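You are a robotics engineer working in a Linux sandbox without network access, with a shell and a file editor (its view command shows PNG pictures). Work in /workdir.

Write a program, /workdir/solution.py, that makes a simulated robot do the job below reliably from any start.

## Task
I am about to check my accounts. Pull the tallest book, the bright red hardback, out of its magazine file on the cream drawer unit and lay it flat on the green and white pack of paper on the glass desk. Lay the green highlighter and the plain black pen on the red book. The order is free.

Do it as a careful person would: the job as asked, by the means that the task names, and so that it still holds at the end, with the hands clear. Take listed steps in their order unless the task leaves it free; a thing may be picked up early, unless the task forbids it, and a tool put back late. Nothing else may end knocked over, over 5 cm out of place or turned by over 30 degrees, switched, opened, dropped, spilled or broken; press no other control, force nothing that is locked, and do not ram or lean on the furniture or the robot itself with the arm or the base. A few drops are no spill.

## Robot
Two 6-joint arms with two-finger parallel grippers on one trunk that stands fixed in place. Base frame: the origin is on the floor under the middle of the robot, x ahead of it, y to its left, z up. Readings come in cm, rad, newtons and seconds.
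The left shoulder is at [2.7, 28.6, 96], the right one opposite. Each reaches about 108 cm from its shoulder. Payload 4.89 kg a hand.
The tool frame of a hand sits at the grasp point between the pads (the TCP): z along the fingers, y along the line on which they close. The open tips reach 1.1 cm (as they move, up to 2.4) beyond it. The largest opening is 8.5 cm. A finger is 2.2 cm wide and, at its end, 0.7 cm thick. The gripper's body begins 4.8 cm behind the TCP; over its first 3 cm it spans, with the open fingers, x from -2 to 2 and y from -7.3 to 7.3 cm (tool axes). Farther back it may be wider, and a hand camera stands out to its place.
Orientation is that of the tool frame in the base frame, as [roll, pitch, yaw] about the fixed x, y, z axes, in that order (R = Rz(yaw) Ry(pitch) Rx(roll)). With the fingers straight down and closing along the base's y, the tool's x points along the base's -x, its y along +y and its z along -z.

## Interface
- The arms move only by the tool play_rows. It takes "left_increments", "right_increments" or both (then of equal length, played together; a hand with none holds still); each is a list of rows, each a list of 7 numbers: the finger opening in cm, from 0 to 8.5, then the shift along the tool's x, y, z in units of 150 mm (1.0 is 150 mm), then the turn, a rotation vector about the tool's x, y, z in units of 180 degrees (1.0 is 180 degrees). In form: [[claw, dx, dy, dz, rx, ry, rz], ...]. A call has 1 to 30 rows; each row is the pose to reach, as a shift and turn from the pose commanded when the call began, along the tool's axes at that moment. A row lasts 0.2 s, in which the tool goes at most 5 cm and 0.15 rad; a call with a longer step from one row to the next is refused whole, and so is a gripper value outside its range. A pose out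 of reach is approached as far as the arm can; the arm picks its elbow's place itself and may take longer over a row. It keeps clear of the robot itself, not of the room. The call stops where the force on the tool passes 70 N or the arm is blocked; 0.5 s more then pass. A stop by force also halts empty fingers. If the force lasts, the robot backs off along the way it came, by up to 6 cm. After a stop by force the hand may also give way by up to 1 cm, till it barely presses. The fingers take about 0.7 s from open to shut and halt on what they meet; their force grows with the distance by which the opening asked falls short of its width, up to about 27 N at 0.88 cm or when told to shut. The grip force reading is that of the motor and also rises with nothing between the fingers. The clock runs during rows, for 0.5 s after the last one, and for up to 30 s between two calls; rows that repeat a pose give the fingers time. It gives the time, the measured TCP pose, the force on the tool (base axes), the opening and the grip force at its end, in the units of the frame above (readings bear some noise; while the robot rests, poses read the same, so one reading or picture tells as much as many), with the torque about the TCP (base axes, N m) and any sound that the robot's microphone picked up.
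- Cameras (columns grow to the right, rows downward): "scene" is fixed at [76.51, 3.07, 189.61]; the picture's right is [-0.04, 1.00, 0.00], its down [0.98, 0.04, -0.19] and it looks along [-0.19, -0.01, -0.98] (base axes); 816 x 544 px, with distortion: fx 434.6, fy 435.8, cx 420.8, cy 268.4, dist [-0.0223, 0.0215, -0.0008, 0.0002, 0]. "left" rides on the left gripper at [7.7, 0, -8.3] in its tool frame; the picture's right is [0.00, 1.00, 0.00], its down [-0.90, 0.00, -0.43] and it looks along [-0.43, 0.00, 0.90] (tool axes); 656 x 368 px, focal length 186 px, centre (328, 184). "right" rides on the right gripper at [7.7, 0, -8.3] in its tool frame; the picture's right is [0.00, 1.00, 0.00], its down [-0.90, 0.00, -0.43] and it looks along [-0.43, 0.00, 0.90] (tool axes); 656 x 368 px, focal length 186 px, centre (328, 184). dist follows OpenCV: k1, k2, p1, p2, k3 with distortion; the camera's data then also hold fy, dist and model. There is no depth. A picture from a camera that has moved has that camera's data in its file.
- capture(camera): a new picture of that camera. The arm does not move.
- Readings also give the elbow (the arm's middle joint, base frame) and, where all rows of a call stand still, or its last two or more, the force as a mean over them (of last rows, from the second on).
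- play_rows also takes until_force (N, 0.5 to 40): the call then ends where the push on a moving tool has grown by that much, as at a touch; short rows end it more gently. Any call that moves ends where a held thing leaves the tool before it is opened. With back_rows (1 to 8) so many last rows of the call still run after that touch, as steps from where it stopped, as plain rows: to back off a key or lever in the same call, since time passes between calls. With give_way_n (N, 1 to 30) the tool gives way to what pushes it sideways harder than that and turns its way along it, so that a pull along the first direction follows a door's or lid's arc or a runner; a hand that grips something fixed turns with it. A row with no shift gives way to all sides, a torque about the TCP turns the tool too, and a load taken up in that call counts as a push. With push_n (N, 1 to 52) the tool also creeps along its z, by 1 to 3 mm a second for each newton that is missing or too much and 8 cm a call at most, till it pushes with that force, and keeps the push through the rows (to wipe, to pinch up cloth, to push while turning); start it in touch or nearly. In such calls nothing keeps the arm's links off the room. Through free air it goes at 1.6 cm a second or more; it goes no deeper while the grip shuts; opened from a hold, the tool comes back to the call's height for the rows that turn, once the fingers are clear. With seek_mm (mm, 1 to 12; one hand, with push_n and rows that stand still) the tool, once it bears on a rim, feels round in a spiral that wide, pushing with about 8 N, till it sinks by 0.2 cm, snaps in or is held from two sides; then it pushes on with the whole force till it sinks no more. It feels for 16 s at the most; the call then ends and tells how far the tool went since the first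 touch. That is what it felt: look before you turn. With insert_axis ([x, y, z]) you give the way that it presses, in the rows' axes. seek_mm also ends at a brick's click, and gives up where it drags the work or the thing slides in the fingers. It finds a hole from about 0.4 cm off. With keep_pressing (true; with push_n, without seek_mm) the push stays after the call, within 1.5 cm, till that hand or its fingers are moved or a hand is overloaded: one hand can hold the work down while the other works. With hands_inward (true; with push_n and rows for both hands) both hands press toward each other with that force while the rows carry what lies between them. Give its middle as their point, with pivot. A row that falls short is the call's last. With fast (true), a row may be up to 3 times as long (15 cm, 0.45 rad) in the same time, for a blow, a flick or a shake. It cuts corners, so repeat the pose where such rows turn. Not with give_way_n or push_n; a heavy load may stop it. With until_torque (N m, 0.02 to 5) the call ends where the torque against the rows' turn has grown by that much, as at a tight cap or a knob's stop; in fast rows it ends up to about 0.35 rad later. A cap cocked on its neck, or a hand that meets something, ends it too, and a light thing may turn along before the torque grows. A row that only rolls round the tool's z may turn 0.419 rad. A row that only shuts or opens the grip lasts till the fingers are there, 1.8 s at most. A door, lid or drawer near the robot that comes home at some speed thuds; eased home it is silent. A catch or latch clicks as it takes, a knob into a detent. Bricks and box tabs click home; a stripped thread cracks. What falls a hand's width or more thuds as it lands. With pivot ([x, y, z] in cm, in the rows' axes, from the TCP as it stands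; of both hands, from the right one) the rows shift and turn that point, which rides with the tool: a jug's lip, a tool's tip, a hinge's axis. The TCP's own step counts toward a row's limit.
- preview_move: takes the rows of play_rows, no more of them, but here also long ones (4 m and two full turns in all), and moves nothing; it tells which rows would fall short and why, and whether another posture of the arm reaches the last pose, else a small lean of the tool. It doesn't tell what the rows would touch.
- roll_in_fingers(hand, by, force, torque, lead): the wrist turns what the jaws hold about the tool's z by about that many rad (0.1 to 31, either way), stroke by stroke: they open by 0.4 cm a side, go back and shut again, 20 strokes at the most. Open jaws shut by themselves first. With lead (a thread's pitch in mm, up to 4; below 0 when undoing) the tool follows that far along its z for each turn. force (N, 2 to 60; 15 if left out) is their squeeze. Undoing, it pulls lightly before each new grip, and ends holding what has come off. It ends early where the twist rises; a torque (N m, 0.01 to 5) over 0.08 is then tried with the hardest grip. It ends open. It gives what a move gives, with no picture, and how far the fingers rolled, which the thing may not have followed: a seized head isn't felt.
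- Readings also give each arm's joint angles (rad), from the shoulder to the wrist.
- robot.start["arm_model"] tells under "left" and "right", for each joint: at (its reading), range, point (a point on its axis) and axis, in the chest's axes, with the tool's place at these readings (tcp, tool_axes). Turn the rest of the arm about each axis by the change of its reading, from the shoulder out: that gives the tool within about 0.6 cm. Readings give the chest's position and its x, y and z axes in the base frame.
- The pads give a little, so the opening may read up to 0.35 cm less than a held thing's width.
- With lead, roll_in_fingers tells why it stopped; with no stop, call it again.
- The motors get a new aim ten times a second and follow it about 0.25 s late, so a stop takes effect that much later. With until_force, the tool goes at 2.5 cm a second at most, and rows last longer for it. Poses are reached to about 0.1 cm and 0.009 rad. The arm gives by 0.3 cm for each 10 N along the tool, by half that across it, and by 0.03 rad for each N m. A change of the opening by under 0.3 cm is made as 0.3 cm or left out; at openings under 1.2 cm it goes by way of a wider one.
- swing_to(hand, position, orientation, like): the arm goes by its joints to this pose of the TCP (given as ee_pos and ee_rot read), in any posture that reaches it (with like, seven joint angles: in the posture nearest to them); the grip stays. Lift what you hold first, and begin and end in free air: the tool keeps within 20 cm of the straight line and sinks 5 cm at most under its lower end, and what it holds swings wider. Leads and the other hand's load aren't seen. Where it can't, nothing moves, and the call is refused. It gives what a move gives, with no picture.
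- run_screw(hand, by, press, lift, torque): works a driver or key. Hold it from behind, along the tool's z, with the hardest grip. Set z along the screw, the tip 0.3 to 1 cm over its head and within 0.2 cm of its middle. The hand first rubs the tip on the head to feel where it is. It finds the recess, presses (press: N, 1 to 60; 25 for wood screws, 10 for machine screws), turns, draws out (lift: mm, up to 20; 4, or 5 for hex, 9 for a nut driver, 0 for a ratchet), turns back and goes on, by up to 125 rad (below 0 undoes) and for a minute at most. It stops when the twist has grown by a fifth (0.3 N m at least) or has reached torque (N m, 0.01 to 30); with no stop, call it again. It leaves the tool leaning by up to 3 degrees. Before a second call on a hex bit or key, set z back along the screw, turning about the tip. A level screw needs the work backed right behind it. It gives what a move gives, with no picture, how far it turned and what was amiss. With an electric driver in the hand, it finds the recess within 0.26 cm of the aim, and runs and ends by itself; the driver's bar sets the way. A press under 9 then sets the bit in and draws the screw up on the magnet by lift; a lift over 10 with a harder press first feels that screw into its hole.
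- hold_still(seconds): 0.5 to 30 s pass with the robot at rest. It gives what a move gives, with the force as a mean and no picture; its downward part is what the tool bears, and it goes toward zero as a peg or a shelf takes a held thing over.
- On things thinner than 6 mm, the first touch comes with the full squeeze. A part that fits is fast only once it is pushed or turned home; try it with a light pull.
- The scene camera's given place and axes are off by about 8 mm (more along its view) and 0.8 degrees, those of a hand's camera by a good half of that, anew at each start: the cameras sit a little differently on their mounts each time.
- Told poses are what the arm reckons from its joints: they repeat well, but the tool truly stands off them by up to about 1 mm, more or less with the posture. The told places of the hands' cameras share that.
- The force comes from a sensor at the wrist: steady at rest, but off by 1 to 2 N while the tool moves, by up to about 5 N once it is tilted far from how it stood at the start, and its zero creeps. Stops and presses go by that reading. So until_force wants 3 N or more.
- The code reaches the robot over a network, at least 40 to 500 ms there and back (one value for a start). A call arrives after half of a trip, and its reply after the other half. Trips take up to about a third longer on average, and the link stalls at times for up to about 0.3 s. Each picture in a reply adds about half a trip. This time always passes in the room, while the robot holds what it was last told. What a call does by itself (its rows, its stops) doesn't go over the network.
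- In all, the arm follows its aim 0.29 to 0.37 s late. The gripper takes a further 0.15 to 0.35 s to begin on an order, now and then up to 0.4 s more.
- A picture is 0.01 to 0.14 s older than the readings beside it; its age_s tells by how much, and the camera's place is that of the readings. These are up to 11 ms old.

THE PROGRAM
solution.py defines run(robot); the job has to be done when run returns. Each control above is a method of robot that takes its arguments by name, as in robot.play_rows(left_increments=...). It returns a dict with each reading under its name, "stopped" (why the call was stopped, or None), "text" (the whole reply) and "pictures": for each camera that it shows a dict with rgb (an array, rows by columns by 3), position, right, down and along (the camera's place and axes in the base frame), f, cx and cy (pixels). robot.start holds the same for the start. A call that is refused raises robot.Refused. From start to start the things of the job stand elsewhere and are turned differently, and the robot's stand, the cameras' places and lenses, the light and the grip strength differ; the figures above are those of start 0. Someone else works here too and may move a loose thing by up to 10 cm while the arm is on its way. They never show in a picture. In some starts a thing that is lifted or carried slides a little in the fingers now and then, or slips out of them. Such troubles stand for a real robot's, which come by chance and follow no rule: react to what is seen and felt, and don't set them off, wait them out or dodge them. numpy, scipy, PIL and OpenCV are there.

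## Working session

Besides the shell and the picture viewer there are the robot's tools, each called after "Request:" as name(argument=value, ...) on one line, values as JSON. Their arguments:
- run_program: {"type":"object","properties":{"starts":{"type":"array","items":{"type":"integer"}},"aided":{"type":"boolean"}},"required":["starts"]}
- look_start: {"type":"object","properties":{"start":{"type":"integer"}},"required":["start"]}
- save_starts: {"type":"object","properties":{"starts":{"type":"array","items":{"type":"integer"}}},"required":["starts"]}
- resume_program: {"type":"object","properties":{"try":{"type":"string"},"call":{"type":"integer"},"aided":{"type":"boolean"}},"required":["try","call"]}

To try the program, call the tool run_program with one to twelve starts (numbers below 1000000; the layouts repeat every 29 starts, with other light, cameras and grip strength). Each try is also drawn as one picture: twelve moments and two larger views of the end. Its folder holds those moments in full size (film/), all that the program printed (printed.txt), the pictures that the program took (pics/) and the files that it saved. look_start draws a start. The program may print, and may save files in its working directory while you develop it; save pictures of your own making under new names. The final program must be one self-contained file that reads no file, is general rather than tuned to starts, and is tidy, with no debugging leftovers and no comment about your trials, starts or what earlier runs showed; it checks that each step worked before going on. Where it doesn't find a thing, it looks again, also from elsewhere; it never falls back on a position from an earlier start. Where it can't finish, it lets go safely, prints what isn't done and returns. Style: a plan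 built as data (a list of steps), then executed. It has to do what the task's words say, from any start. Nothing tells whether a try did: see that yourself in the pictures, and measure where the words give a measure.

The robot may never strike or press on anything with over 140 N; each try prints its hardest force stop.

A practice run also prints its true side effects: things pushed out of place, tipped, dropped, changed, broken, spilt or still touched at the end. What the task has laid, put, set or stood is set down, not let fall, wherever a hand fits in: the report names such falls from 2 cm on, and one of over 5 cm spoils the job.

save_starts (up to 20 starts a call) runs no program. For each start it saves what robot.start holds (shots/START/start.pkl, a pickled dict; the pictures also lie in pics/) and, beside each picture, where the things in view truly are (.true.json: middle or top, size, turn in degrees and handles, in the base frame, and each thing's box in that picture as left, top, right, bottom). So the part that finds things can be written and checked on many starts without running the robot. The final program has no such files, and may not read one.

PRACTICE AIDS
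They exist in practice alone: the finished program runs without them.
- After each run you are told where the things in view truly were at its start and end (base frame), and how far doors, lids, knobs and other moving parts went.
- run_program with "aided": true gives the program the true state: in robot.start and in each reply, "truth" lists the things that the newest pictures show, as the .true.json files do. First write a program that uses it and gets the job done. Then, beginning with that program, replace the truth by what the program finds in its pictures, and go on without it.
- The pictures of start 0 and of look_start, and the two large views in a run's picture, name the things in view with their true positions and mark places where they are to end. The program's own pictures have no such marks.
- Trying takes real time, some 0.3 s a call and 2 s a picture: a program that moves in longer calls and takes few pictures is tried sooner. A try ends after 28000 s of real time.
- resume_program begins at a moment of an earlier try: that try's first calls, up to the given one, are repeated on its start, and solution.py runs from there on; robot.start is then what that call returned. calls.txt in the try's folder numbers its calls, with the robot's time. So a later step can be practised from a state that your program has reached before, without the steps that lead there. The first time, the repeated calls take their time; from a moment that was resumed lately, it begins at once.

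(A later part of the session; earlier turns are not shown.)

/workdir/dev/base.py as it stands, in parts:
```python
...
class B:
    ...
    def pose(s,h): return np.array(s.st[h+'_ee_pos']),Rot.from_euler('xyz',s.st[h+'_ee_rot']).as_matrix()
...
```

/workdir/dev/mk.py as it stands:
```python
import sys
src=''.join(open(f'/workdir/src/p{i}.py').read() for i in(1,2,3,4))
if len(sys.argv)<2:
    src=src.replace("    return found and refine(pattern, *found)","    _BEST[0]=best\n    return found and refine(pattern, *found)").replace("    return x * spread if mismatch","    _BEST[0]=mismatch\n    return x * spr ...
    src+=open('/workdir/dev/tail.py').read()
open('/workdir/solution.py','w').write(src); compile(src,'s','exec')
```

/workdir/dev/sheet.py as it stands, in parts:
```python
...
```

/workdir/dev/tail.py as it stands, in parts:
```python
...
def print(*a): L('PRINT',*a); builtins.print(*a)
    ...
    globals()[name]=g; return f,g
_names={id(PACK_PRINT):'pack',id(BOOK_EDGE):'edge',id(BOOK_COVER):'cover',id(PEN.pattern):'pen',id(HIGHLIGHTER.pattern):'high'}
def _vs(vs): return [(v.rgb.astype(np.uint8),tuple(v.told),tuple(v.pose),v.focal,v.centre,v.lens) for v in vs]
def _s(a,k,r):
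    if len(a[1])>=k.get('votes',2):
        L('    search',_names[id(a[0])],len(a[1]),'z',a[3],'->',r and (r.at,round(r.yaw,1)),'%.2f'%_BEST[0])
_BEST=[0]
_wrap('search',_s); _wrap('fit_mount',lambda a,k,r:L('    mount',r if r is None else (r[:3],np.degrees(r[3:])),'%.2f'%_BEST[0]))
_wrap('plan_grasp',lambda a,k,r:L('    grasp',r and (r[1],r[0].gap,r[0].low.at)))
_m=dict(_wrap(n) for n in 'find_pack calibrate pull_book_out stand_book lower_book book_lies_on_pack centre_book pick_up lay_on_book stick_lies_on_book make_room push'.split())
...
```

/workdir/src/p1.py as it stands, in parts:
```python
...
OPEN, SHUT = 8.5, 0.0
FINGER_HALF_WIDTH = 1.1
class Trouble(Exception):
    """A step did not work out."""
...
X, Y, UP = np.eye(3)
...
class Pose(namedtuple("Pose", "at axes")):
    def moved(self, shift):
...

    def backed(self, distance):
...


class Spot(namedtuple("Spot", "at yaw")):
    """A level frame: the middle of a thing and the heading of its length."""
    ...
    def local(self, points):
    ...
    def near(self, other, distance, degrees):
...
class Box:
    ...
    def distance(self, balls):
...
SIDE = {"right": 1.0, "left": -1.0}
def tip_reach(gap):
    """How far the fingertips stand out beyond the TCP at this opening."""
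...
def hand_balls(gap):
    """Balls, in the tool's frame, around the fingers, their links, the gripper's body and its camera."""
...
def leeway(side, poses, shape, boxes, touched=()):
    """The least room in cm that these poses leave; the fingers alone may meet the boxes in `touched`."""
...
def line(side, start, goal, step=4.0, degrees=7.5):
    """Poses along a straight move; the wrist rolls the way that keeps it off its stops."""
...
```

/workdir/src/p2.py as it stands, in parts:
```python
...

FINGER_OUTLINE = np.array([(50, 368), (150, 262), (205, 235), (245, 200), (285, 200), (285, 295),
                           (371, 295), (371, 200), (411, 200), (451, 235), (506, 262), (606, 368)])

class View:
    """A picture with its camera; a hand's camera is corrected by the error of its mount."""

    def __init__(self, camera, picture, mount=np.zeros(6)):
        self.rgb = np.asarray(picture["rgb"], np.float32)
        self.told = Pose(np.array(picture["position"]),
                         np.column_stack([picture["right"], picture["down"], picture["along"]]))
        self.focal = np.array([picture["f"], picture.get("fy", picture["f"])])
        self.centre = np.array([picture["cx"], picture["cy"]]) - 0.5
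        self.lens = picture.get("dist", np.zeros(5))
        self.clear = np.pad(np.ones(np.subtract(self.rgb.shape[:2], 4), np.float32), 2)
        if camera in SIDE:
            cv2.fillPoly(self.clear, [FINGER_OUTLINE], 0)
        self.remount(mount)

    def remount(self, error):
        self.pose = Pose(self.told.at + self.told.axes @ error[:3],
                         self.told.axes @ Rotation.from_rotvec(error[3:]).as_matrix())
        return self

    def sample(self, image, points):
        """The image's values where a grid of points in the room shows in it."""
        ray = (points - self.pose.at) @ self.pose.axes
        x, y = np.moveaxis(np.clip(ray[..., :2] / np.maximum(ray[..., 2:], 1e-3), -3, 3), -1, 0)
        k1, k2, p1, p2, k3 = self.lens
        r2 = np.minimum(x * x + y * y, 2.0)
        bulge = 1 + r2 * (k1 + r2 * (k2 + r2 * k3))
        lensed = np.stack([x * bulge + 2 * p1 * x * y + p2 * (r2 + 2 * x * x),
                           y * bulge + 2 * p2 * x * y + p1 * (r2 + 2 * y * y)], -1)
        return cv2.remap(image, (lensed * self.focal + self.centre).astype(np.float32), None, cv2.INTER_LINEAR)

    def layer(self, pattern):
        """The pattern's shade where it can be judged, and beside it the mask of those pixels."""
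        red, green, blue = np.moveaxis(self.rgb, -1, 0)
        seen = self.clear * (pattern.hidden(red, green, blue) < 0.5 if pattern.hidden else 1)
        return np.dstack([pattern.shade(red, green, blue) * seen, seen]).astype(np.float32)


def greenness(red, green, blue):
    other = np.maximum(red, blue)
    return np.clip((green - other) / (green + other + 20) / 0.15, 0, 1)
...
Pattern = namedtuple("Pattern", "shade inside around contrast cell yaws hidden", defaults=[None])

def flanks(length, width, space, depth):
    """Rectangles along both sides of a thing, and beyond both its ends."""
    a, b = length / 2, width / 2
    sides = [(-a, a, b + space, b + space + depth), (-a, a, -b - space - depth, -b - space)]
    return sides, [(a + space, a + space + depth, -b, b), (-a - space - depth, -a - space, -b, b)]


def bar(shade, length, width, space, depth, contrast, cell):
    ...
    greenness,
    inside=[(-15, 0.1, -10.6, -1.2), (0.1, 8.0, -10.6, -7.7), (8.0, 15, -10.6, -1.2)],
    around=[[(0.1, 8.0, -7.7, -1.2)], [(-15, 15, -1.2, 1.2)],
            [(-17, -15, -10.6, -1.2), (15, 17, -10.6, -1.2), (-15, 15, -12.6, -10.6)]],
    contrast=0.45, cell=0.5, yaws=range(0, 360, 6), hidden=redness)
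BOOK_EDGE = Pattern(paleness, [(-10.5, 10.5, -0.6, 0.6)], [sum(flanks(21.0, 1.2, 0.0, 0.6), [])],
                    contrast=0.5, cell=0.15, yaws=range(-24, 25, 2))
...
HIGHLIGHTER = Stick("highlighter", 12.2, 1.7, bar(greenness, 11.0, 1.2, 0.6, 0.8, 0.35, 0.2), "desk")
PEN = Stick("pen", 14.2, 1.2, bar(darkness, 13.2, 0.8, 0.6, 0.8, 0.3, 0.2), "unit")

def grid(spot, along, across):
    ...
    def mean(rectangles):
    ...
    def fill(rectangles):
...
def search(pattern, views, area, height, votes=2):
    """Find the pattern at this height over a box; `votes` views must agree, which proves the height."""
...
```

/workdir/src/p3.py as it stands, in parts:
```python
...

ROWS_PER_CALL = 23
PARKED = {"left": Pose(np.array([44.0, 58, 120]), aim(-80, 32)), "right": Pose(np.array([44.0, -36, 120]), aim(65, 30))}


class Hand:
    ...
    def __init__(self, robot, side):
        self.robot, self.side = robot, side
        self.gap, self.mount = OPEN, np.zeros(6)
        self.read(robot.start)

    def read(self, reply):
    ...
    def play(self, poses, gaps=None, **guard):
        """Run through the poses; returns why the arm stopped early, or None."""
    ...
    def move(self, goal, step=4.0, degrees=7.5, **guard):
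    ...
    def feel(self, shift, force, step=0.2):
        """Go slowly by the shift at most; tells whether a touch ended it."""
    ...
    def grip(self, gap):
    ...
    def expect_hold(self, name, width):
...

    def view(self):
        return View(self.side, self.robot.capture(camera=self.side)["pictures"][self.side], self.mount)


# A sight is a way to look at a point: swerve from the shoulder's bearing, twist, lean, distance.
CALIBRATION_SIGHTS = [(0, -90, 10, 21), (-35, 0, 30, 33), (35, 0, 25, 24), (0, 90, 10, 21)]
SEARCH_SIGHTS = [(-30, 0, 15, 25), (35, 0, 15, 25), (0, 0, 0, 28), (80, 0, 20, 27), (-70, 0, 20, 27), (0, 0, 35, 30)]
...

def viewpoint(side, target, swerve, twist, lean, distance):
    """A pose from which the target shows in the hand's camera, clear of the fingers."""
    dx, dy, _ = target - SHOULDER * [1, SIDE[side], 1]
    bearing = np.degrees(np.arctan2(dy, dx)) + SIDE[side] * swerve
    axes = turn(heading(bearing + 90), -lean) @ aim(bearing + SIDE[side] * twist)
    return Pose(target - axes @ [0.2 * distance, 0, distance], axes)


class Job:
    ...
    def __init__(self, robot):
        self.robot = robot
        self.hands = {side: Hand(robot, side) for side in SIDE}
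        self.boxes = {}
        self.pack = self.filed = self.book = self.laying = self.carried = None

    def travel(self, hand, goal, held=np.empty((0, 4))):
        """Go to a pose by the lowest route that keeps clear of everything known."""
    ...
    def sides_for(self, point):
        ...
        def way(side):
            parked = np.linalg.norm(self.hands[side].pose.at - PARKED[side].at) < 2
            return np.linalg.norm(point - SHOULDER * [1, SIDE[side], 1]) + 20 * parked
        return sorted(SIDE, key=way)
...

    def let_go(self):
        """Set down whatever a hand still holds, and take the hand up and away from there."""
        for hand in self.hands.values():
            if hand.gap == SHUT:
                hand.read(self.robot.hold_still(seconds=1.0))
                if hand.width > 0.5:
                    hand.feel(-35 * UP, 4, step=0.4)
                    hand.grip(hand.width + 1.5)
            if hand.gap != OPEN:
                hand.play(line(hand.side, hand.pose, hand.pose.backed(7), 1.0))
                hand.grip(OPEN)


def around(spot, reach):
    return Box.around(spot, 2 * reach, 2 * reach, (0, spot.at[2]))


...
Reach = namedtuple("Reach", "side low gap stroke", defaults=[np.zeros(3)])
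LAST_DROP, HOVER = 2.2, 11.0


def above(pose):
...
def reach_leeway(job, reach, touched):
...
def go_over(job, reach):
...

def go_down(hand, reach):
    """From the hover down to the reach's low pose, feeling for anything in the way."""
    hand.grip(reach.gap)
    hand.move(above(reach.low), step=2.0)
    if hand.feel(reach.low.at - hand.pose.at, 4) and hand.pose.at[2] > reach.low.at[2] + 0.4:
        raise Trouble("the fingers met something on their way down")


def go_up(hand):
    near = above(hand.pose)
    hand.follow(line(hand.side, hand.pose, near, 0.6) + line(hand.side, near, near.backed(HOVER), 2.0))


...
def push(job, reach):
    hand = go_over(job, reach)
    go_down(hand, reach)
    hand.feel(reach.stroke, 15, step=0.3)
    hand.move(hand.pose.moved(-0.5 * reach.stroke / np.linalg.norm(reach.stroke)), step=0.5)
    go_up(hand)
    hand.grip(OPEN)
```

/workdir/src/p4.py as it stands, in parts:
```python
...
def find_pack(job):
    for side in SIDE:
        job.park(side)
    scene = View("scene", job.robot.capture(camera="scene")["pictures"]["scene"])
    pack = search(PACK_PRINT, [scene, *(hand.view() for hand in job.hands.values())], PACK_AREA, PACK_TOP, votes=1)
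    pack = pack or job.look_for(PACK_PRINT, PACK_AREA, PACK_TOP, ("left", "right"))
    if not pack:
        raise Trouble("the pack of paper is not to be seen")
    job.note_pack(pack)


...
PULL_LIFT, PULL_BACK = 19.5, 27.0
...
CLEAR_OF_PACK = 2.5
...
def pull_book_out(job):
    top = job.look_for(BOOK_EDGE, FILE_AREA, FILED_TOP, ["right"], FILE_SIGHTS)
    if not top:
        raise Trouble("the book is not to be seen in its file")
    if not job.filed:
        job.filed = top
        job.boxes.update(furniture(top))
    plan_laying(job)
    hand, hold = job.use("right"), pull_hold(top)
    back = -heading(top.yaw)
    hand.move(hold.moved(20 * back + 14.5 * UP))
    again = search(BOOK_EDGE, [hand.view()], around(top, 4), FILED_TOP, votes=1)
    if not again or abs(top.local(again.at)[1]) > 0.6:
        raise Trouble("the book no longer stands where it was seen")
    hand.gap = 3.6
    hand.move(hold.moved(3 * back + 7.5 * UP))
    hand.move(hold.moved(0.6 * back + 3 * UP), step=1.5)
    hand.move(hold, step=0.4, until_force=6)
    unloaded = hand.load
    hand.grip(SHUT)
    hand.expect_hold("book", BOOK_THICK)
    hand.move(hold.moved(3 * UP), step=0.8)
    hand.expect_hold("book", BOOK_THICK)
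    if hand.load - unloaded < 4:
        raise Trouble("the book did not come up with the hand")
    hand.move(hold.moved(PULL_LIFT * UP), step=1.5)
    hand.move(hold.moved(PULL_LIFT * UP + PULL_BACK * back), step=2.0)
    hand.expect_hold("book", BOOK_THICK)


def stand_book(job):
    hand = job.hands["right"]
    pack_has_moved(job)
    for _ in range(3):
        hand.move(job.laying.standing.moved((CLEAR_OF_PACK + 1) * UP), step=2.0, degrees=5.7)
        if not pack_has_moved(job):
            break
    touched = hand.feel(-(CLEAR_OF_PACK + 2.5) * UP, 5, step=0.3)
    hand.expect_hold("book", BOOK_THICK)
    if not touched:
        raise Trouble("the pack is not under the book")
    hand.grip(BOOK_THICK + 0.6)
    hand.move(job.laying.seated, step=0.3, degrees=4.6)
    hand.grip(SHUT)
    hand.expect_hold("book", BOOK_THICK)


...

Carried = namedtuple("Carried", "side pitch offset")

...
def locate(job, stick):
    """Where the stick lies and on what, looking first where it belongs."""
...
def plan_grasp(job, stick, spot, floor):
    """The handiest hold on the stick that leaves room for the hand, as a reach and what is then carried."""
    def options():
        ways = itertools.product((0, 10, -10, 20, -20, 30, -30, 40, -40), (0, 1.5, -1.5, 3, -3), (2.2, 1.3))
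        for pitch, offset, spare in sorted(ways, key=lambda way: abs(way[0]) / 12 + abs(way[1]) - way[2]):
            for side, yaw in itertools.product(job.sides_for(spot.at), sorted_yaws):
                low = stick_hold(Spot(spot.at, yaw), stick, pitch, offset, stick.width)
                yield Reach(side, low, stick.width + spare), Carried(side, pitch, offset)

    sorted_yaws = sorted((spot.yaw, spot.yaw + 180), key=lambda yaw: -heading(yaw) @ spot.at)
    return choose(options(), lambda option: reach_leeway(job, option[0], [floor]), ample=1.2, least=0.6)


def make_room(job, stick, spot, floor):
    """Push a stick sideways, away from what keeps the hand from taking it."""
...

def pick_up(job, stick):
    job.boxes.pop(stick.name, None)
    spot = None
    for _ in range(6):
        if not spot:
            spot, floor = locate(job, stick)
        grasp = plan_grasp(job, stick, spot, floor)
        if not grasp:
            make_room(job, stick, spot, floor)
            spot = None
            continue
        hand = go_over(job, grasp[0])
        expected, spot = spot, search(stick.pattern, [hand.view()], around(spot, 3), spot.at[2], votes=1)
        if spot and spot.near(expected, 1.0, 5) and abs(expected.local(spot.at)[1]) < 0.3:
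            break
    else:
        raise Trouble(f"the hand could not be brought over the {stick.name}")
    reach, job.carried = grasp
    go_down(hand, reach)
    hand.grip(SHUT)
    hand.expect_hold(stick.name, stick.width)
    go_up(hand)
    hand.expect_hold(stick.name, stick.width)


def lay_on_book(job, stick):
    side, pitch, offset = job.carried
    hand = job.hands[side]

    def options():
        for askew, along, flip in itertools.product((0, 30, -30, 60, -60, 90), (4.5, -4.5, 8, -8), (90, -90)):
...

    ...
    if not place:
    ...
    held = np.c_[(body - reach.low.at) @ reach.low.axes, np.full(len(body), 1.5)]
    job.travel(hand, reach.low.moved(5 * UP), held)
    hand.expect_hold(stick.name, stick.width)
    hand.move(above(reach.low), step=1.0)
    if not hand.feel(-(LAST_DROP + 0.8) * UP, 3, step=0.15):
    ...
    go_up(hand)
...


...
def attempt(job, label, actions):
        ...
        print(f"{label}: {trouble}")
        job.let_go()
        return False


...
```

```bash
cd /workdir/runs; d=$(ls -d 011*); echo $d; grep -E "TOUCH|GRASP|truth plain|Trace|Err" $d/log.txt; ls $d/pics | tr '\n' ' '
```

```text
011_start0
TOUCH 0 0.05 -0.5
TOUCH 10 0.03 -0.3
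TOUCH 20 0.03 -0.2
TOUCH -20 0.04 -0.6
TOUCH 40 0.04 -0.0
TOUCH shut 0 0.08 -0.7
TOUCH shut 20 0.09 -0.7
      truth plain [72.1, -12.7, 69.7] 72.0 9
GRASP 0 0 2.21 0.05 0.0 -1.8
GRASP up 0.0
      truth plain [70.7, -12.3, 69.5] 72.0 127
GRASP 20 -0.15 -0.02 0.11 1.16 -2.8
GRASP up 1.16
      truth plain [70.8, -12.4, 69.5] 72.0 117
GRASP 40 -0.15 -0.04 0.07 1.16 -2.4
GRASP up 1.16
GRASP 20 0 0.01 0.01 1.16 0.3
      truth plain [70.7, -12.4, 69.5] 72.0 117
GRASP up 1.16
      truth plain [70.8, -12.4, 69.5] 72.0 117
GRASP 20 0.1 -0.00 -0.01 1.16 -0.2
      truth plain [70.7, -12.4, 69.5] 72.0 117
GRASP up 1.16
      truth plain [70.8, -12.4, 69.5] 72.0 117
GRASP 20 0.2 -0.00 0.00 1.16 -0.0
      truth plain [70.8, -12.4, 69.5] 72.0 116
GRASP up 1.16
      truth plain [70.8, -12.4, 69.5] 71.0 117
GRASP 0 0.2 0.11 0.00 1.16 0.2
GRASP up 1.16
      truth plain [70.8, -12.4, 69.5] 72.0 117
GRASP 0 0.35 0.04 0.00 1.12 -0.2
      truth plain [70.8, -12.4, 69.5] 72.0 118
GRASP up 1.12
132_right.json 132_right.png 170_right.json 170_right.png 176_right.json 176_right.png 184_right.json 184_right.png 191_right.json 191_right.png 198_right.json 198_right.png 205_right.json 205_right.png 212_right.json 212_right.png 219_right.json 219_right.png 227_right.json 227_right.png 233_right.json 233_right.png 241_right.json 241_right.png 247_right.json 247_right.png 255_right.json 255_right.png 261_right.json 261_right.png 269_right.json 269_right.png 275_right.json 275_right.png 
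```

```bash
cd /workdir/dev; python3 sheet.py ../runs/011_start0 170,184,198,212,255,269 3; cat > cond.py <<'E'
from tp import *
np.set_printoptions(precision=2)
rng=np.random.default_rng(0)
def vp(side,target,sw,tw,le,d,sx,sy):
    p=viewpoint(side,target,sw,tw,le,d); return p.moved(p.axes@[-sx,-sy,0])
Rc=np.column_stack([[0,1,0],[-.9026,0,-.4305],[-.4305,0,.9026]]); pc=np.array([7.7,0,-8.3])
def sim(S,target=np.array([51,15,85.2])):
    P=grid(Spot(target,0),np.linspace(-12,12,5),np.linspace(-8,8,4)).reshape(-1,3); Js=[];Ns=[];Ws=[]
    for s in S:
        t=vp('right',target,*s); c=t.at+t.axes@pc; R=t.axes@Rc
        ray=(P-c)@R; uv=ray[:,:2]/ray[:,2:]*186+[328,184]; ok=(uv[:,1]>4)&(uv[:,0]>4)&(uv[:,0]<652)&np.array([cv2.pointPolygonTest(FINGER_OUTLINE,tuple(map(float,q)),False)<0 for q in uv])
        def hit(m):
            d=ray@(R@Rotation.from_rotvec(m[3:]).as_matrix()).T; o=c+R@m[:3]; return (o+d*((85.2-o[2])/d[:,2:]))[:,:2]
        Js.append(np.stack([(hit(e*1e-4)-P[:,:2])/1e-4 for e in np.eye(6)],-1)); Ws.append(ok*1.)
    J=np.array(Js); W=np.array(Ws)[...,None,None]
    cen=lambda A:(A-(A*W).sum(0)/np.maximum(W.sum(0),1))*W
    A=cen(J).reshape(-1,6); errs=[]
    for k in range(200):
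        e=rng.normal(size=(len(S),6))*[.05,.05,.05,.001,.001,.001]
        b=cen(np.einsum('vpij,vj->vpi',J,e)[...,None]).ravel(); errs.append(np.linalg.lstsq(A,b,rcond=None)[0])
    errs=np.array(errs); print(W.mean((1,2,3)),errs[:,:3].std(0),np.degrees(errs[:,3:].std(0)),[round(leeway('right',[vp('right',np.array([57,23,85.2]),*s)],hand_balls(OPEN),[]),1) for s in S])
sim([(0,-90,10,21,0,0),(-35,0,30,33,0,0),(35,0,25,24,0,0),(0,90,10,21,0,0)])
sim([(0,-90,10,21,0,10),(0,0,20,24,0,-14),(0,0,20,24,0,14),(0,90,10,21,0,-10)])
sim([(0,-90,5,19,0,-10),(0,0,25,22,0,-14),(0,0,25,22,0,14),(0,90,5,19,0,10)])
sim([(0,-90,5,19,0,10),(0,0,30,22,0,-14),(0,0,30,22,0,14),(0,90,5,19,0,-10),(0,180,20,30,0,0)])
sim([(0,-90,5,19,0,10),(0,0,30,22,0,-14),(0,0,30,22,0,14),(0,90,5,19,0,-10),(0,0,35,36,0,0)])
sim([(0,-90,30,22,0,0),(0,0,5,20,0,-15),(0,0,5,20,0,15),(0,90,30,22,0,0)])
sim([(0,-90,30,22,0,10),(0,0,10,20,0,-15),(0,0,10,20,0,15),(0,90,30,22,0,-10)])
sim([(0,-90,30,24,0,-10),(0,0,10,20,0,-15),(0,0,10,20,0,15),(0,90,30,24,0,10)])
sim([(0,-90,30,24,0,-10),(0,0,10,20,0,-15),(0,0,10,20,0,15),(0,90,30,24,0,10),(0,0,40,34,0,0)])
E
python3 cond.py
```

```text
[0.95 1.   1.   0.95] [0.32 0.16 0.37] [0.24 1.06 1.36] [np.float64(10.0), np.float64(14.9), np.float64(14.0), np.float64(10.0)]
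[0.9  0.95 0.95 0.9 ] [0.2  0.18 0.13] [0.37 0.42 0.19] [np.float64(19.6), np.float64(11.9), np.float64(11.8), np.float64(19.7)]
[0.9  0.95 0.95 0.9 ] [0.22 0.17 0.15] [0.3  0.45 0.14] [np.float64(-2.9), np.float64(16.6), np.float64(16.5), np.float64(-2.9)]
[0.9  0.95 0.95 0.9  1.  ] [0.15 0.19 0.2 ] [0.22 0.3  0.17] [np.float64(16.1), np.float64(20.6), np.float64(20.6), np.float64(16.1), np.float64(0.5)]
[0.9  0.95 0.95 0.9  1.  ] [0.13 0.11 0.13] [0.25 0.27 0.14] [np.float64(16.1), np.float64(20.6), np.float64(20.6), np.float64(16.1), np.float64(22.4)]
[0.95 0.95 0.9  0.95] [0.26 0.19 0.2 ] [0.32 0.53 0.15] [np.float64(20.7), np.float64(1.3), np.float64(1.3), np.float64(20.7)]
[0.95 0.95 0.95 0.9 ] [0.13 0.24 0.24] [0.22 0.34 0.16] [np.float64(14.4), np.float64(5.2), np.float64(5.2), np.float64(14.4)]
[0.95 0.95 0.95 0.95] [0.26 0.16 0.13] [0.29 0.49 0.13] [np.float64(16.2), np.float64(5.2), np.float64(5.2), np.float64(16.2)]
[0.95 0.95 0.95 0.95 1.  ] [0.16 0.12 0.16] [0.18 0.29 0.12] [np.float64(16.2), np.float64(5.2), np.float64(5.2), np.float64(16.2), np.float64(18.6)]
```

View /workdir/v/a.jpg

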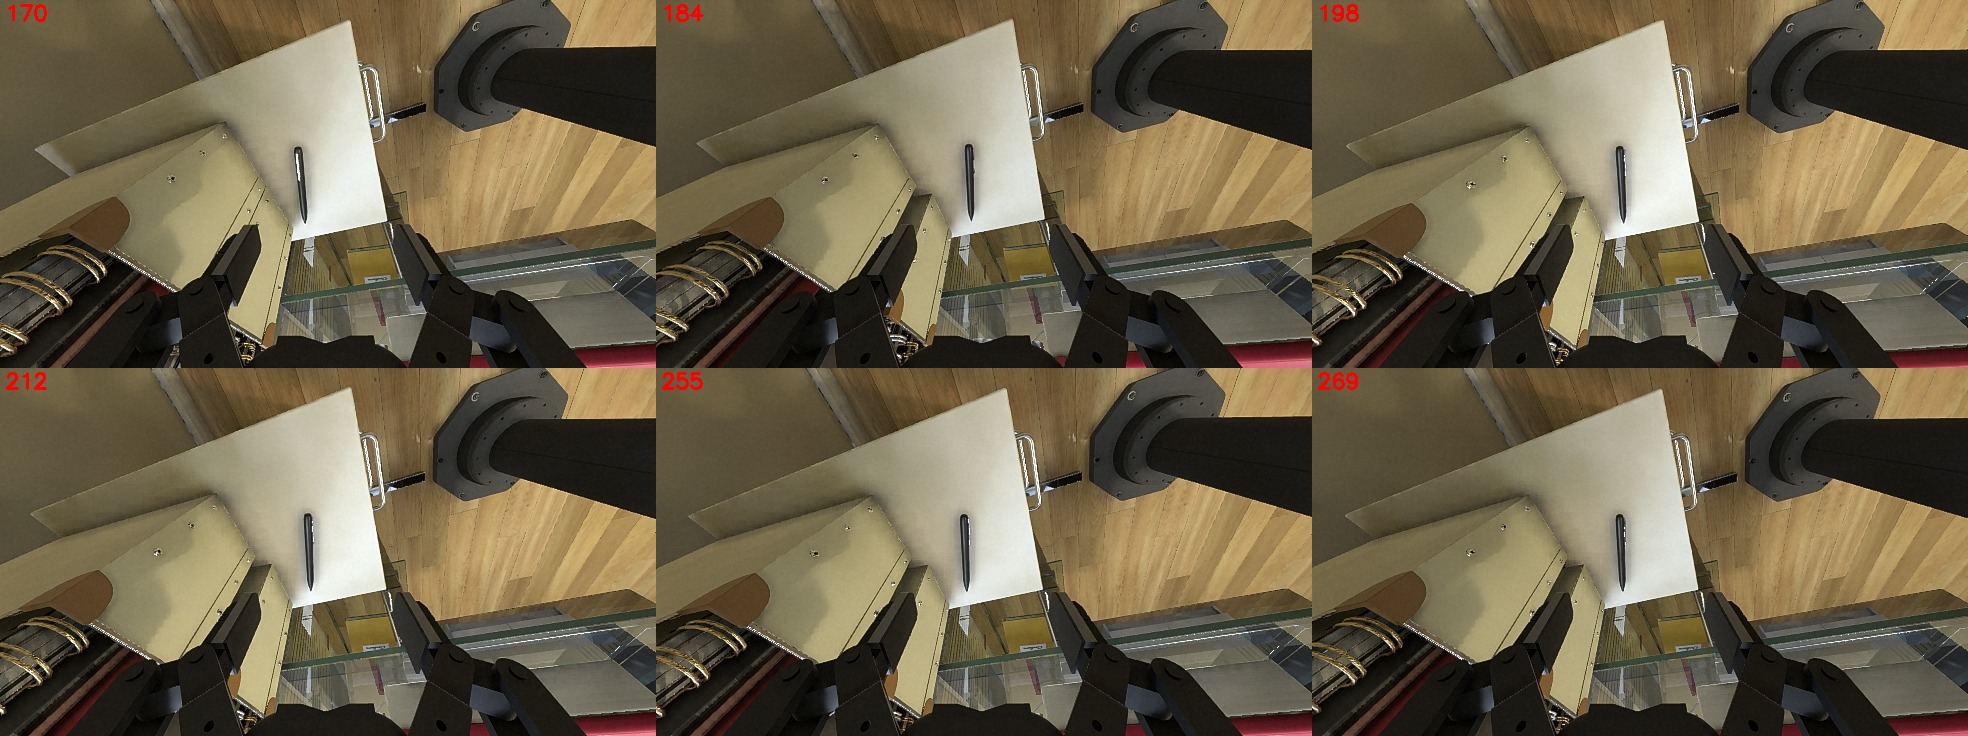

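```bash
cd /workdir/src; cat > ../dev/ed.py <<'E'
def sub(f,a,b,n=1):
    p='/workdir/src/'+f; s=open(p).read(); assert s.count(a)>=1,(f,a[:60]); assert n is None or s.count(a)==n,(f,a[:60],s.count(a)); open(p,'w').write(s.replace(a,b))
def between(f,a,b,new):
    p='/workdir/src/'+f; s=open(p).read(); i=s.index(a); j=s.index(b,i) if b else len(s); open(p,'w').write(s[:i]+new+s[j:])
E
cd ../dev; python3 - <<'E'
from ed import *
between('p2.py','FINGER_OUTLINE =','    def layer(','''class View:
    """A picture with its camera; a hand's camera is corrected by the error of its mount."""

    def __init__(self, picture, mount=np.zeros(6)):
        self.rgb = np.asarray(picture["rgb"], np.float32)
        self.told = Pose(np.array(picture["position"]),
                         np.column_stack([picture["right"], picture["down"], picture["along"]]))
        self.focal = np.array([picture["f"], picture.get("fy", picture["f"])])
        self.centre = np.array([picture["cx"], picture["cy"]]) - 0.5
        self.lens = picture.get("dist", np.zeros(5))
        self.clear = np.pad(np.ones(np.subtract(self.rgb.shape[:2], 4), np.float32), 2)
        self.remount(mount)

    def remount(self, error):
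        self.pose = Pose(self.told.at + self.told.axes @ error[:3],
                         self.told.axes @ Rotation.from_rotvec(error[3:]).as_matrix())
        return self

    def pixels(self, points):
        ray = (points - self.pose.at) @ self.pose.axes
        x, y = np.moveaxis(np.clip(ray[..., :2] / np.maximum(ray[..., 2:], 1e-3), -3, 3), -1, 0)
        k1, k2, p1, p2, k3 = self.lens
        r2 = np.minimum(x * x + y * y, 2.0)
        bulge = 1 + r2 * (k1 + r2 * (k2 + r2 * k3))
        lensed = np.stack([x * bulge + 2 * p1 * x * y + p2 * (r2 + 2 * x * x),
                           y * bulge + 2 * p2 * x * y + p1 * (r2 + 2 * y * y)], -1)
        return (lensed * self.focal + self.centre).astype(np.float32)

    def sample(self, image, points):
        """The image's values where a grid of points in the room shows in it."""
        return cv2.remap(image, self.pixels(points), None, cv2.INTER_LINEAR)

    def mask_fingers(self, hand_pose, gap):
        """Leave out the part of a hand camera's picture that its own fingers fill."""
        tips = np.array([[-FINGER_HALF_WIDTH, side * (gap / 2 - 0.3), tip_reach(gap)] for side in (-1, 1)])
        left, right = np.clip(self.pixels(hand_pose.at + tips @ hand_pose.axes.T)[:, 0], 285, 371)
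        top = 200 - 1.5 * (OPEN - gap)
        outline = [(50, 368), (150, 262), (205, 235), (245, top), (left, top), (left, 295),
                   (right, 295), (right, top), (411, top), (451, 235), (506, 262), (606, 368)]
        cv2.fillPoly(self.clear, [np.array(outline).astype(np.int32)], 0)
        return self

''')
sub('p2.py','[(-10.5, 10.5, -0.6, 0.6)], [sum(flanks(21.0, 1.2, 0.0, 0.6), [])],','[(-11, 10, -0.6, 0.6)],\n                    [[(-11.6, 10.6, 0.6, 1.2), (-11.6, 10.6, -1.2, -0.6), (-11.6, -11, -0.6, 0.6), (10, 10.6, -0.6, 0.6)]],')
between('p2.py','def flanks(','PACK_PRINT','''def bar(shade, length, width, space, depth, contrast, cell, hidden=None):
    """The pattern of a rectangle that stands out against each of its sides, and against its ends."""
    a, b, far = length / 2, width / 2, space + depth
    around = [[(-a, a, b + space, b + far)], [(-a, a, -b - far, -b - space)],
              [(a + space, a + far, -b, b), (-a - far, -a - space, -b, b)]]
    return Pattern(shade, [(-a, a, -b, b)], around, contrast, cell, range(0, 180, 5), hidden)


''')
sub('p2.py','[(-15, 0.1, -10.6, -1.2), (0.1, 8.0, -10.6, -7.7), (8.0, 15, -10.6, -1.2)]','[(-15, -0.1, -10.6, -1.2), (-0.1, 7.7, -10.6, -7.7), (7.7, 15, -10.6, -1.2)]')
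sub('p2.py','[[(0.1, 8.0, -7.7, -1.2)]','[[(-0.1, 7.7, -7.7, -1.2)]')
sub('p2.py','0.6, 0.8, 0.3, 0.2), "unit")','0.6, 0.8, 0.4, 0.2, hidden=greenness), "unit")')
sub('p3.py','''        return View(self.side, self.robot.capture(camera=self.side)["pictures"][self.side], self.mount)''','''        picture = self.robot.capture(camera=self.side)["pictures"][self.side]
        return View(picture, self.mount).mask_fingers(self.pose, min(self.width, OPEN))''')
sub('p3.py','''lean, distance.
CALIBRATION_SIGHTS = [(0, -90, 10, 21), (-35, 0, 30, 33), (35, 0, 25, 24), (0, 90, 10, 21)]''','''lean, distance, step aside.
CALIBRATION_SIGHTS = [(0, -90, 5, 19, 10), (0, 0, 30, 22, -14), (0, 0, 35, 36), (0, 0, 30, 22, 14), (0, 90, 5, 19, -10)]''')
sub('p3.py','lean, distance):','lean, distance, aside=0):')
sub('p3.py','[0.2 * distance, 0, distance]','[0.2 * distance, SIDE[side] * aside, distance]')
sub('p3.py','+ 20 * parked','+ 10 * parked')
sub('p3.py','''        self.gap, self.mount = OPEN, np.zeros(6)''','''        self.gap, self.mount, self.refuge = OPEN, np.zeros(6), None''')
sub('p3.py','''    def view(self):''','''    def let_go(self):
        """Set down whatever is held, over the refuge if there is one, and back away from there."""
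        if self.gap == SHUT:
            self.read(self.robot.hold_still(seconds=1.0))
            if self.width > 0.1:
                if self.refuge:
                    self.play(line(self.side, self.pose, self.refuge, 1.5), until_force=15)
                self.feel(-25 * UP, 4, step=0.3)
                self.grip(self.width + 1.5)
        self.refuge = None
        if self.gap != OPEN:
            self.play(line(self.side, self.pose, self.pose.backed(HOVER), 1.0))
            self.grip(OPEN)

    def view(self):''')
between('p3.py','''
    def let_go(self):
        """Set down whatever a hand''','''

def around''','')
sub('p3.py','LAST_DROP, HOVER = 2.2, 11.0\n','')
sub('p3.py','ROWS_PER_CALL = 23\n','ROWS_PER_CALL = 23\nLAST_DROP, HOVER = 2.2, 11.0    # a hand comes in along its fingers from the hover, then straight down\n')
between('p3.py','def go_down(','def go_up','''def go_near(hand, reach):
    hand.grip(reach.gap)
    hand.move(above(reach.low), step=2.0)


def go_down(hand, reach):
    if hand.feel(reach.low.at - hand.pose.at, 4) and hand.pose.at[2] > reach.low.at[2] + 0.4:
        raise Trouble("the fingers met something on their way down")


''')
sub('p3.py','''    hand = go_over(job, reach)
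    go_down''','''    hand = go_over(job, reach)
    go_near(hand, reach)
    go_down''')
sub('p4.py','View("scene", job','View(job')
sub('p4.py','''    hand.move(hold.moved(PULL_LIFT * UP + PULL_BACK * back), step=2.0)
''','''    hand.move(hold.moved(PULL_LIFT * UP + PULL_BACK * back), step=2.0)
    hand.refuge = job.laying.standing.moved(CLEAR_OF_PACK * UP)
''')
sub('p4.py','''        raise Trouble("the pack is not under the book")
''','''        raise Trouble("the pack is not under the book")
    hand.refuge = None
''')
between('p4.py','def pick_up(','def lay_on_book','''def bring_fingers_to(job, stick):
    """Get a hand's open fingers just over the stick, following it if it has moved; gives the grasp."""
    def look_again():
        seen = search(stick.pattern, [hand.view()], around(spot, 3), spot.at[2], votes=1)
        return seen, bool(seen) and seen.near(spot, 1.8, 8) and abs(spot.local(seen.at)[1]) < 0.45

    spot = None
    for _ in range(6):
        if not spot:
            spot, floor = locate(job, stick)
        grasp = plan_grasp(job, stick, spot, floor)
        if not grasp:
            make_room(job, stick, spot, floor)
            spot = None
            continue
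        hand = go_over(job, grasp.reach)
        seen, unmoved = look_again()
        if unmoved:
            go_near(hand, grasp.reach)
            seen, unmoved = look_again()
            if unmoved:
                return grasp
            hand.let_go()
        spot = seen
    raise Trouble(f"the fingers could not be brought to the {stick.name}")


def pick_up(job, stick):
    job.boxes.pop(stick.name, None)
    job.grasp = bring_fingers_to(job, stick)
    hand = job.hands[job.grasp.reach.side]
    go_down(hand, job.grasp.reach)
    hand.grip(SHUT)
    hand.expect_hold(stick.name, stick.width)
    hand.refuge = above(hand.pose)
    go_up(hand)
    hand.expect_hold(stick.name, stick.width)


''')
sub('p4.py','Carried = namedtuple("Carried", "side pitch offset")','Grasp = namedtuple("Grasp", "reach pitch offset")')
sub('p4.py','yield Reach(side, low, stick.width + spare), Carried(side, pitch, offset)','yield Grasp(Reach(side, low, stick.width + spare), pitch, offset)')
sub('p4.py','reach_leeway(job, option[0], [floor])','reach_leeway(job, option.reach, [floor])')
sub('p4.py','leaves room for the hand, as a reach and what is then carried.','leaves room for the hand, or None.')
sub('p4.py','''    side, pitch, offset = job.carried
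''','''    side, pitch, offset = job.grasp.reach.side, job.grasp.pitch, job.grasp.offset
''')
sub('p4.py','''    job.travel(hand, reach.low.moved(5 * UP), held)
''','''    job.travel(hand, reach.low.moved(5 * UP), held)
    hand.refuge = None
''')
sub('p3.py','self.carried','self.grasp')
sub('p4.py','''        job.let_go()
''','''        for hand in job.hands.values():
            hand.let_go()
''')
E
sed -i "s/r and (r\[1\],r\[0\].gap,r\[0\].low.at)/r and (r[0].side,r.pitch,r.offset,round(r[0].gap,1),r[0].low.at)/; s/(r.at,round(r.yaw,1))/'%s %.1f'%(r.at,r.yaw)/" tail.py; python3 mk.py
cat > rep.py <<'E'
import sys,glob,re
pat=sys.argv[2] if len(sys.argv)>2 else 'PRINT|mount|Trace|Error'
for d in sorted(glob.glob(f'/workdir/runs/{sys.argv[1]}*'),key=lambda s:(s.split('_start')[0],int(s.split('start')[1]))):
    print(d.split('/')[-1])
    for l in open(d+'/log.txt'):
        if re.search(pat,l): print('  ',l.strip()[:170])
E
```

```text
(no output)
```

Request:
run_program(starts=[0,9,18,19,24,17], aided=true)

```text
start 0: the program ran to its end; ended at 272 s after 121 calls; force stops 0; side effects: none; picture: runs/012_start0/film.png
truly, at the start (base frame, cm): red hardback notebook middle [89.0, -7.8, 86.4], turned 0.0 degrees; ream of paper middle [50.0, 18.0, 82.6], turned 0.0 degrees; plain black pen middle [68.9, -19.1, 69.7], turned 73.0 degrees; highlighter middle [81.4, 7.2, 80.8], turned 51.0 degrees
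truly, at the end (base frame, cm): red hardback notebook middle [50.0, 17.8, 86.0], turned 90.0 degrees; ream of paper middle [50.0, 18.0, 82.6], turned 0.0 degrees; plain black pen middle [45.6, 18.1, 87.4], turned 90.0 degrees; highlighter middle [54.7, 17.5, 87.6], turned 90.0 degrees; computer mouse middle [63.0, 47.0, 82.2], turned -82.0 degrees
truly, parts that move: dial turns from 0 (shut) to 355 (open) degrees: 0 at the start, 0 to 0 on the way, 0 at the end; computer power button slides from 0 (shut) to 2 (open) mm: -0 at the start, -0 to -0 on the way, -0 at the end; red hardback notebook cover turns from 0 (shut) to 185 (open) degrees: -0 at the start, -0 to 0.2 on the way, -0 at the end; maroon notebook cover turns from 0 (shut) to 180 (open) degrees: 0 at the start, 0 to 0 on the way, 0 at the end; lilac notebook cover turns from 0 (shut) to 180 (open) degrees: 0 at the start, 0 to 0 on the way, 0 at the end; white notebook cover turns from 0 (shut) to 180 (open) degrees: 0 at the start, 0 to 0 on the way, 0 at the end; tablet cover turns from 0 (shut) to 180 (open) degrees: -0 at the start, -0 to -0 on the way, -0 at the end; red diary cover turns from 0 (shut) to 185 (open) degrees: -0 at the start, -0 to -0 on the way, -0 at the end
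Done.

start 9: the program ran to its end; ended at 518 s after 260 calls; force stops 0; side effects: none; picture: runs/012_start9/film.png
truly, at the start (base frame, cm): red hardback notebook middle [89.0, -7.8, 86.4], turned 0.0 degrees; ream of paper middle [50.0, 6.3, 82.6], turned 179.0 degrees; plain black pen middle [70.6, -7.5, 69.7], turned -87.0 degrees; highlighter middle [81.1, 11.1, 80.8], turned -104.0 degrees
truly, at the end (base frame, cm): red hardback notebook middle [50.2, 6.2, 86.0], turned 89.0 degrees; ream of paper middle [50.0, 6.3, 82.6], turned 179.0 degrees; plain black pen middle [67.2, -7.6, 69.5], turned -100.0 degrees; highlighter middle [54.9, 6.8, 87.6], turned -90.0 degrees; computer mouse middle [63.0, 47.0, 82.2], turned -82.0 degrees
truly, parts that move: computer power button slides from 0 (shut) to 2 (open) mm: -0 at the start, -0 to -0 on the way, -0 at the end; dial turns from 0 (shut) to 355 (open) degrees: 0 at the start, 0 to 0 on the way, 0 at the end; yellow order book cover turns from 0 (shut) to 185 (open) degrees: -0 at the start, -0 to -0 on the way, -0 at the end; red hardback notebook cover turns from 0 (shut) to 185 (open) degrees: -0 at the start, -0 to 0.3 on the way, -0 at the end; maroon notebook cover turns from 0 (shut) to 180 (open) degrees: 0 at the start, 0 to 0 on the way, 0 at the end; lilac notebook cover turns from 0 (shut) to 180 (open) degrees: 0 at the start, 0 to 0 on the way, 0 at the end; white notebook cover turns from 0 (shut) to 180 (open) degrees: 0 at the start, 0 to 0 on the way, 0 at the end; red diary cover turns from 0 (shut) to 185 (open) degrees: -0 at the start, -0 to -0 on the way, -0 at the end
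lay the black pen on the book: there is no clear way for the right hand
lay the black pen on the book: there is no clear way for the right hand
lay the black pen on the book: there is no clear way for the right hand
lay the black pen on the book: there is no clear way for the right hand
lay the black pen on the book: there is no clear way for the right hand
Not done: lay the black pen on the book

start 18: the program ran to its end; ended at 317 s after 153 calls; force stops 0; side effects: none; picture: runs/012_start18/film.png
truly, at the start (base frame, cm): red hardback notebook middle [89.0, -7.8, 86.4], turned 0.0 degrees; ream of paper middle [49.4, 14.2, 82.6], turned -100.0 degrees; plain black pen middle [71.5, -7.5, 69.7], turned -91.0 degrees; highlighter middle [75.1, 10.4, 80.8], turned -160.0 degrees
truly, at the end (base frame, cm): red hardback notebook middle [49.5, 14.2, 86.0], turned 170.0 degrees; ream of paper middle [49.4, 14.2, 82.6], turned -100.0 degrees; plain black pen middle [48.7, 9.5, 87.3], turned -11.0 degrees; highlighter middle [50.7, 18.4, 87.6], turned 169.0 degrees; computer mouse middle [63.0, 47.0, 82.2], turned -82.0 degrees
truly, parts that move: dial turns from 0 (shut) to 355 (open) degrees: 0 at the start, 0 to 0 on the way, 0 at the end; computer power button slides from 0 (shut) to 2 (open) mm: -0 at the start, -0 to -0 on the way, -0 at the end; red hardback notebook cover turns from 0 (shut) to 185 (open) degrees: -0 at the start, -0 to -0 on the way, -0 at the end; maroon notebook cover turns from 0 (shut) to 180 (open) degrees: 0 at the start, 0 to 0 on the way, 0 at the end; lilac notebook cover turns from 0 (shut) to 180 (open) degrees: 0 at the start, 0 to 0 on the way, 0 at the end; white notebook cover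 turns from 0 (shut) to 180 (open) degrees: 0 at the start, 0 to 0 on the way, 0 at the end; red diary cover turns from 0 (shut) to 185 (open) degrees: -0 at the start, -0 to -0 on the way, -0 at the end; tablet cover turns from 0 (shut) to 180 (open) degrees: -0 at the start, -0 to -0 on the way, -0 at the end
Done.

start 19: the program ran to its end; ended at 265 s after 133 calls; force stops 0; side effects: none; picture: runs/012_start19/film.png
truly, at the start (base frame, cm): red hardback notebook middle [94.0, -12.8, 86.4], turned 0.0 degrees; ream of paper middle [55.0, 13.0, 82.6], turned 0.0 degrees; plain black pen middle [76.2, -25.3, 69.7], turned 58.0 degrees; highlighter middle [88.9, -0.1, 80.8], turned -108.0 degrees
truly, at the end (base frame, cm): red hardback notebook middle [54.8, 13.0, 86.0], turned 90.0 degrees; ream of paper middle [55.0, 13.0, 82.6], turned 0.0 degrees; plain black pen middle [50.4, 13.3, 87.4], turned 91.0 degrees; highlighter middle [59.5, 13.6, 87.6], turned -90.0 degrees
truly, parts that move: dial turns from 0 (shut) to 355 (open) degrees: 0 at the start, 0 to 0 on the way, 0 at the end; computer power button slides from 0 (shut) to 2 (open) mm: -0 at the start, -0 to -0 on the way, -0 at the end; red hardback notebook cover turns from 0 (shut) to 185 (open) degrees: -0 at the start, -0 to 0.1 on the way, -0 at the end; maroon notebook cover turns from 0 (shut) to 180 (open) degrees: 0 at the start, 0 to 0 on the way, 0 at the end; lilac notebook cover turns from 0 (shut) to 180 (open) degrees: 0 at the start, 0 to 0 on the way, 0 at the end; white notebook cover turns from 0 (shut) to 180 (open) degrees: 0 at the start, 0 to 0 on the way, 0 at the end; tablet cover turns from 0 (shut) to 180 (open) degrees: -0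 at the start, -0 to -0 on the way, -0 at the end; red diary cover turns from 0 (shut) to 185 (open) degrees: -0 at the start, -0 to -0 on the way, -0 at the end
Done.

start 24: the program ran to its end; ended at 333 s after 155 calls; force stops 0; side effects: none; picture: runs/012_start24/film.png
truly, at the start (base frame, cm): red hardback notebook middle [89.0, -7.8, 86.4], turned 0.0 degrees; ream of paper middle [51.7, 10.0, 82.6], turned -84.0 degrees; plain black pen middle [66.1, -23.8, 69.7], turned -176.0 degrees; highlighter middle [68.0, 9.4, 80.8], turned 89.0 degrees
truly, at the end (base frame, cm): red hardback notebook middle [51.7, 10.1, 86.0], turned -175.0 degrees; ream of paper middle [51.7, 10.0, 82.6], turned -84.0 degrees; plain black pen middle [52.0, 5.6, 87.4], turned 5.0 degrees; highlighter middle [51.5, 14.5, 87.6], turned -176.0 degrees; computer mouse middle [63.0, 47.0, 82.2], turned -82.0 degrees
truly, parts that move: computer power button slides from 0 (shut) to 2 (open) mm: -0 at the start, -0 to -0 on the way, -0 at the end; dial turns from 0 (shut) to 355 (open) degrees: 0 at the start, 0 to 0 on the way, 0 at the end; yellow order book cover turns from 0 (shut) to 185 (open) degrees: -0 at the start, -0 to -0 on the way, -0 at the end; red hardback notebook cover turns from 0 (shut) to 185 (open) degrees: -0 at the start, -0 to -0 on the way, -0 at the end; maroon notebook cover turns from 0 (shut) to 180 (open) degrees: 0 at the start, 0 to 0 on the way, 0 at the end; lilac notebook cover turns from 0 (shut) to 180 (open) degrees: 0 at the start, 0 to 0 on the way, 0 at the end; white notebook cover turns from 0 (shut) to 180 (open) degrees: 0 at the start, 0 to 0 on the way, 0 at the end; red diary cover turns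 from 0 (shut) to 185 (open) degrees: -0 at the start, -0 to -0 on the way, -0 at the end
Done.

start 17: the program ran to its end; ended at 317 s after 160 calls; force stops 0; side effects: none; picture: runs/012_start17/film.png
truly, at the start (base frame, cm): red hardback notebook middle [89.0, -7.8, 86.4], turned 0.0 degrees; ream of paper middle [50.0, 18.0, 82.6], turned 0.0 degrees; plain black pen middle [69.1, -8.0, 69.7], turned 30.0 degrees; highlighter middle [68.0, 0.9, 80.8], turned 23.0 degrees
truly, at the end (base frame, cm): red hardback notebook middle [49.9, 18.0, 86.0], turned 89.0 degrees; ream of paper middle [50.0, 18.0, 82.6], turned 0.0 degrees; plain black pen middle [45.5, 18.7, 87.4], turned 89.0 degrees; highlighter middle [54.7, 17.8, 87.6], turned 89.0 degrees; computer mouse middle [63.0, 47.0, 82.2], turned -82.0 degrees
truly, parts that move: dial turns from 0 (shut) to 355 (open) degrees: 0 at the start, 0 to 0 on the way, 0 at the end; red hardback notebook cover turns from 0 (shut) to 185 (open) degrees: -0 at the start, -0 to -0 on the way, -0 at the end; maroon notebook cover turns from 0 (shut) to 180 (open) degrees: 0 at the start, 0 to 0 on the way, 0 at the end; lilac notebook cover turns from 0 (shut) to 180 (open) degrees: 0 at the start, 0 to 0 on the way, 0 at the end; white notebook cover turns from 0 (shut) to 180 (open) degrees: 0 at the start, 0 to 0 on the way, 0 at the end; tablet cover turns from 0 (shut) to 180 (open) degrees: -0 at the start, -0 to -0 on the way, -0 at the end; red diary cover turns from 0 (shut) to 185 (open) degrees: -0 at the start, -0 to -0 on the way, -0 at the end; pink exercise book cover turns from 0 (shut) to 185 (open) degrees: -0 at the start, -0 to -0 on the way, -0 at the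 end
lay the highlighter on the book: stopped in row 9 (left hand): the held thing left the tool; the commanded pose is now the measured one
Done.
```

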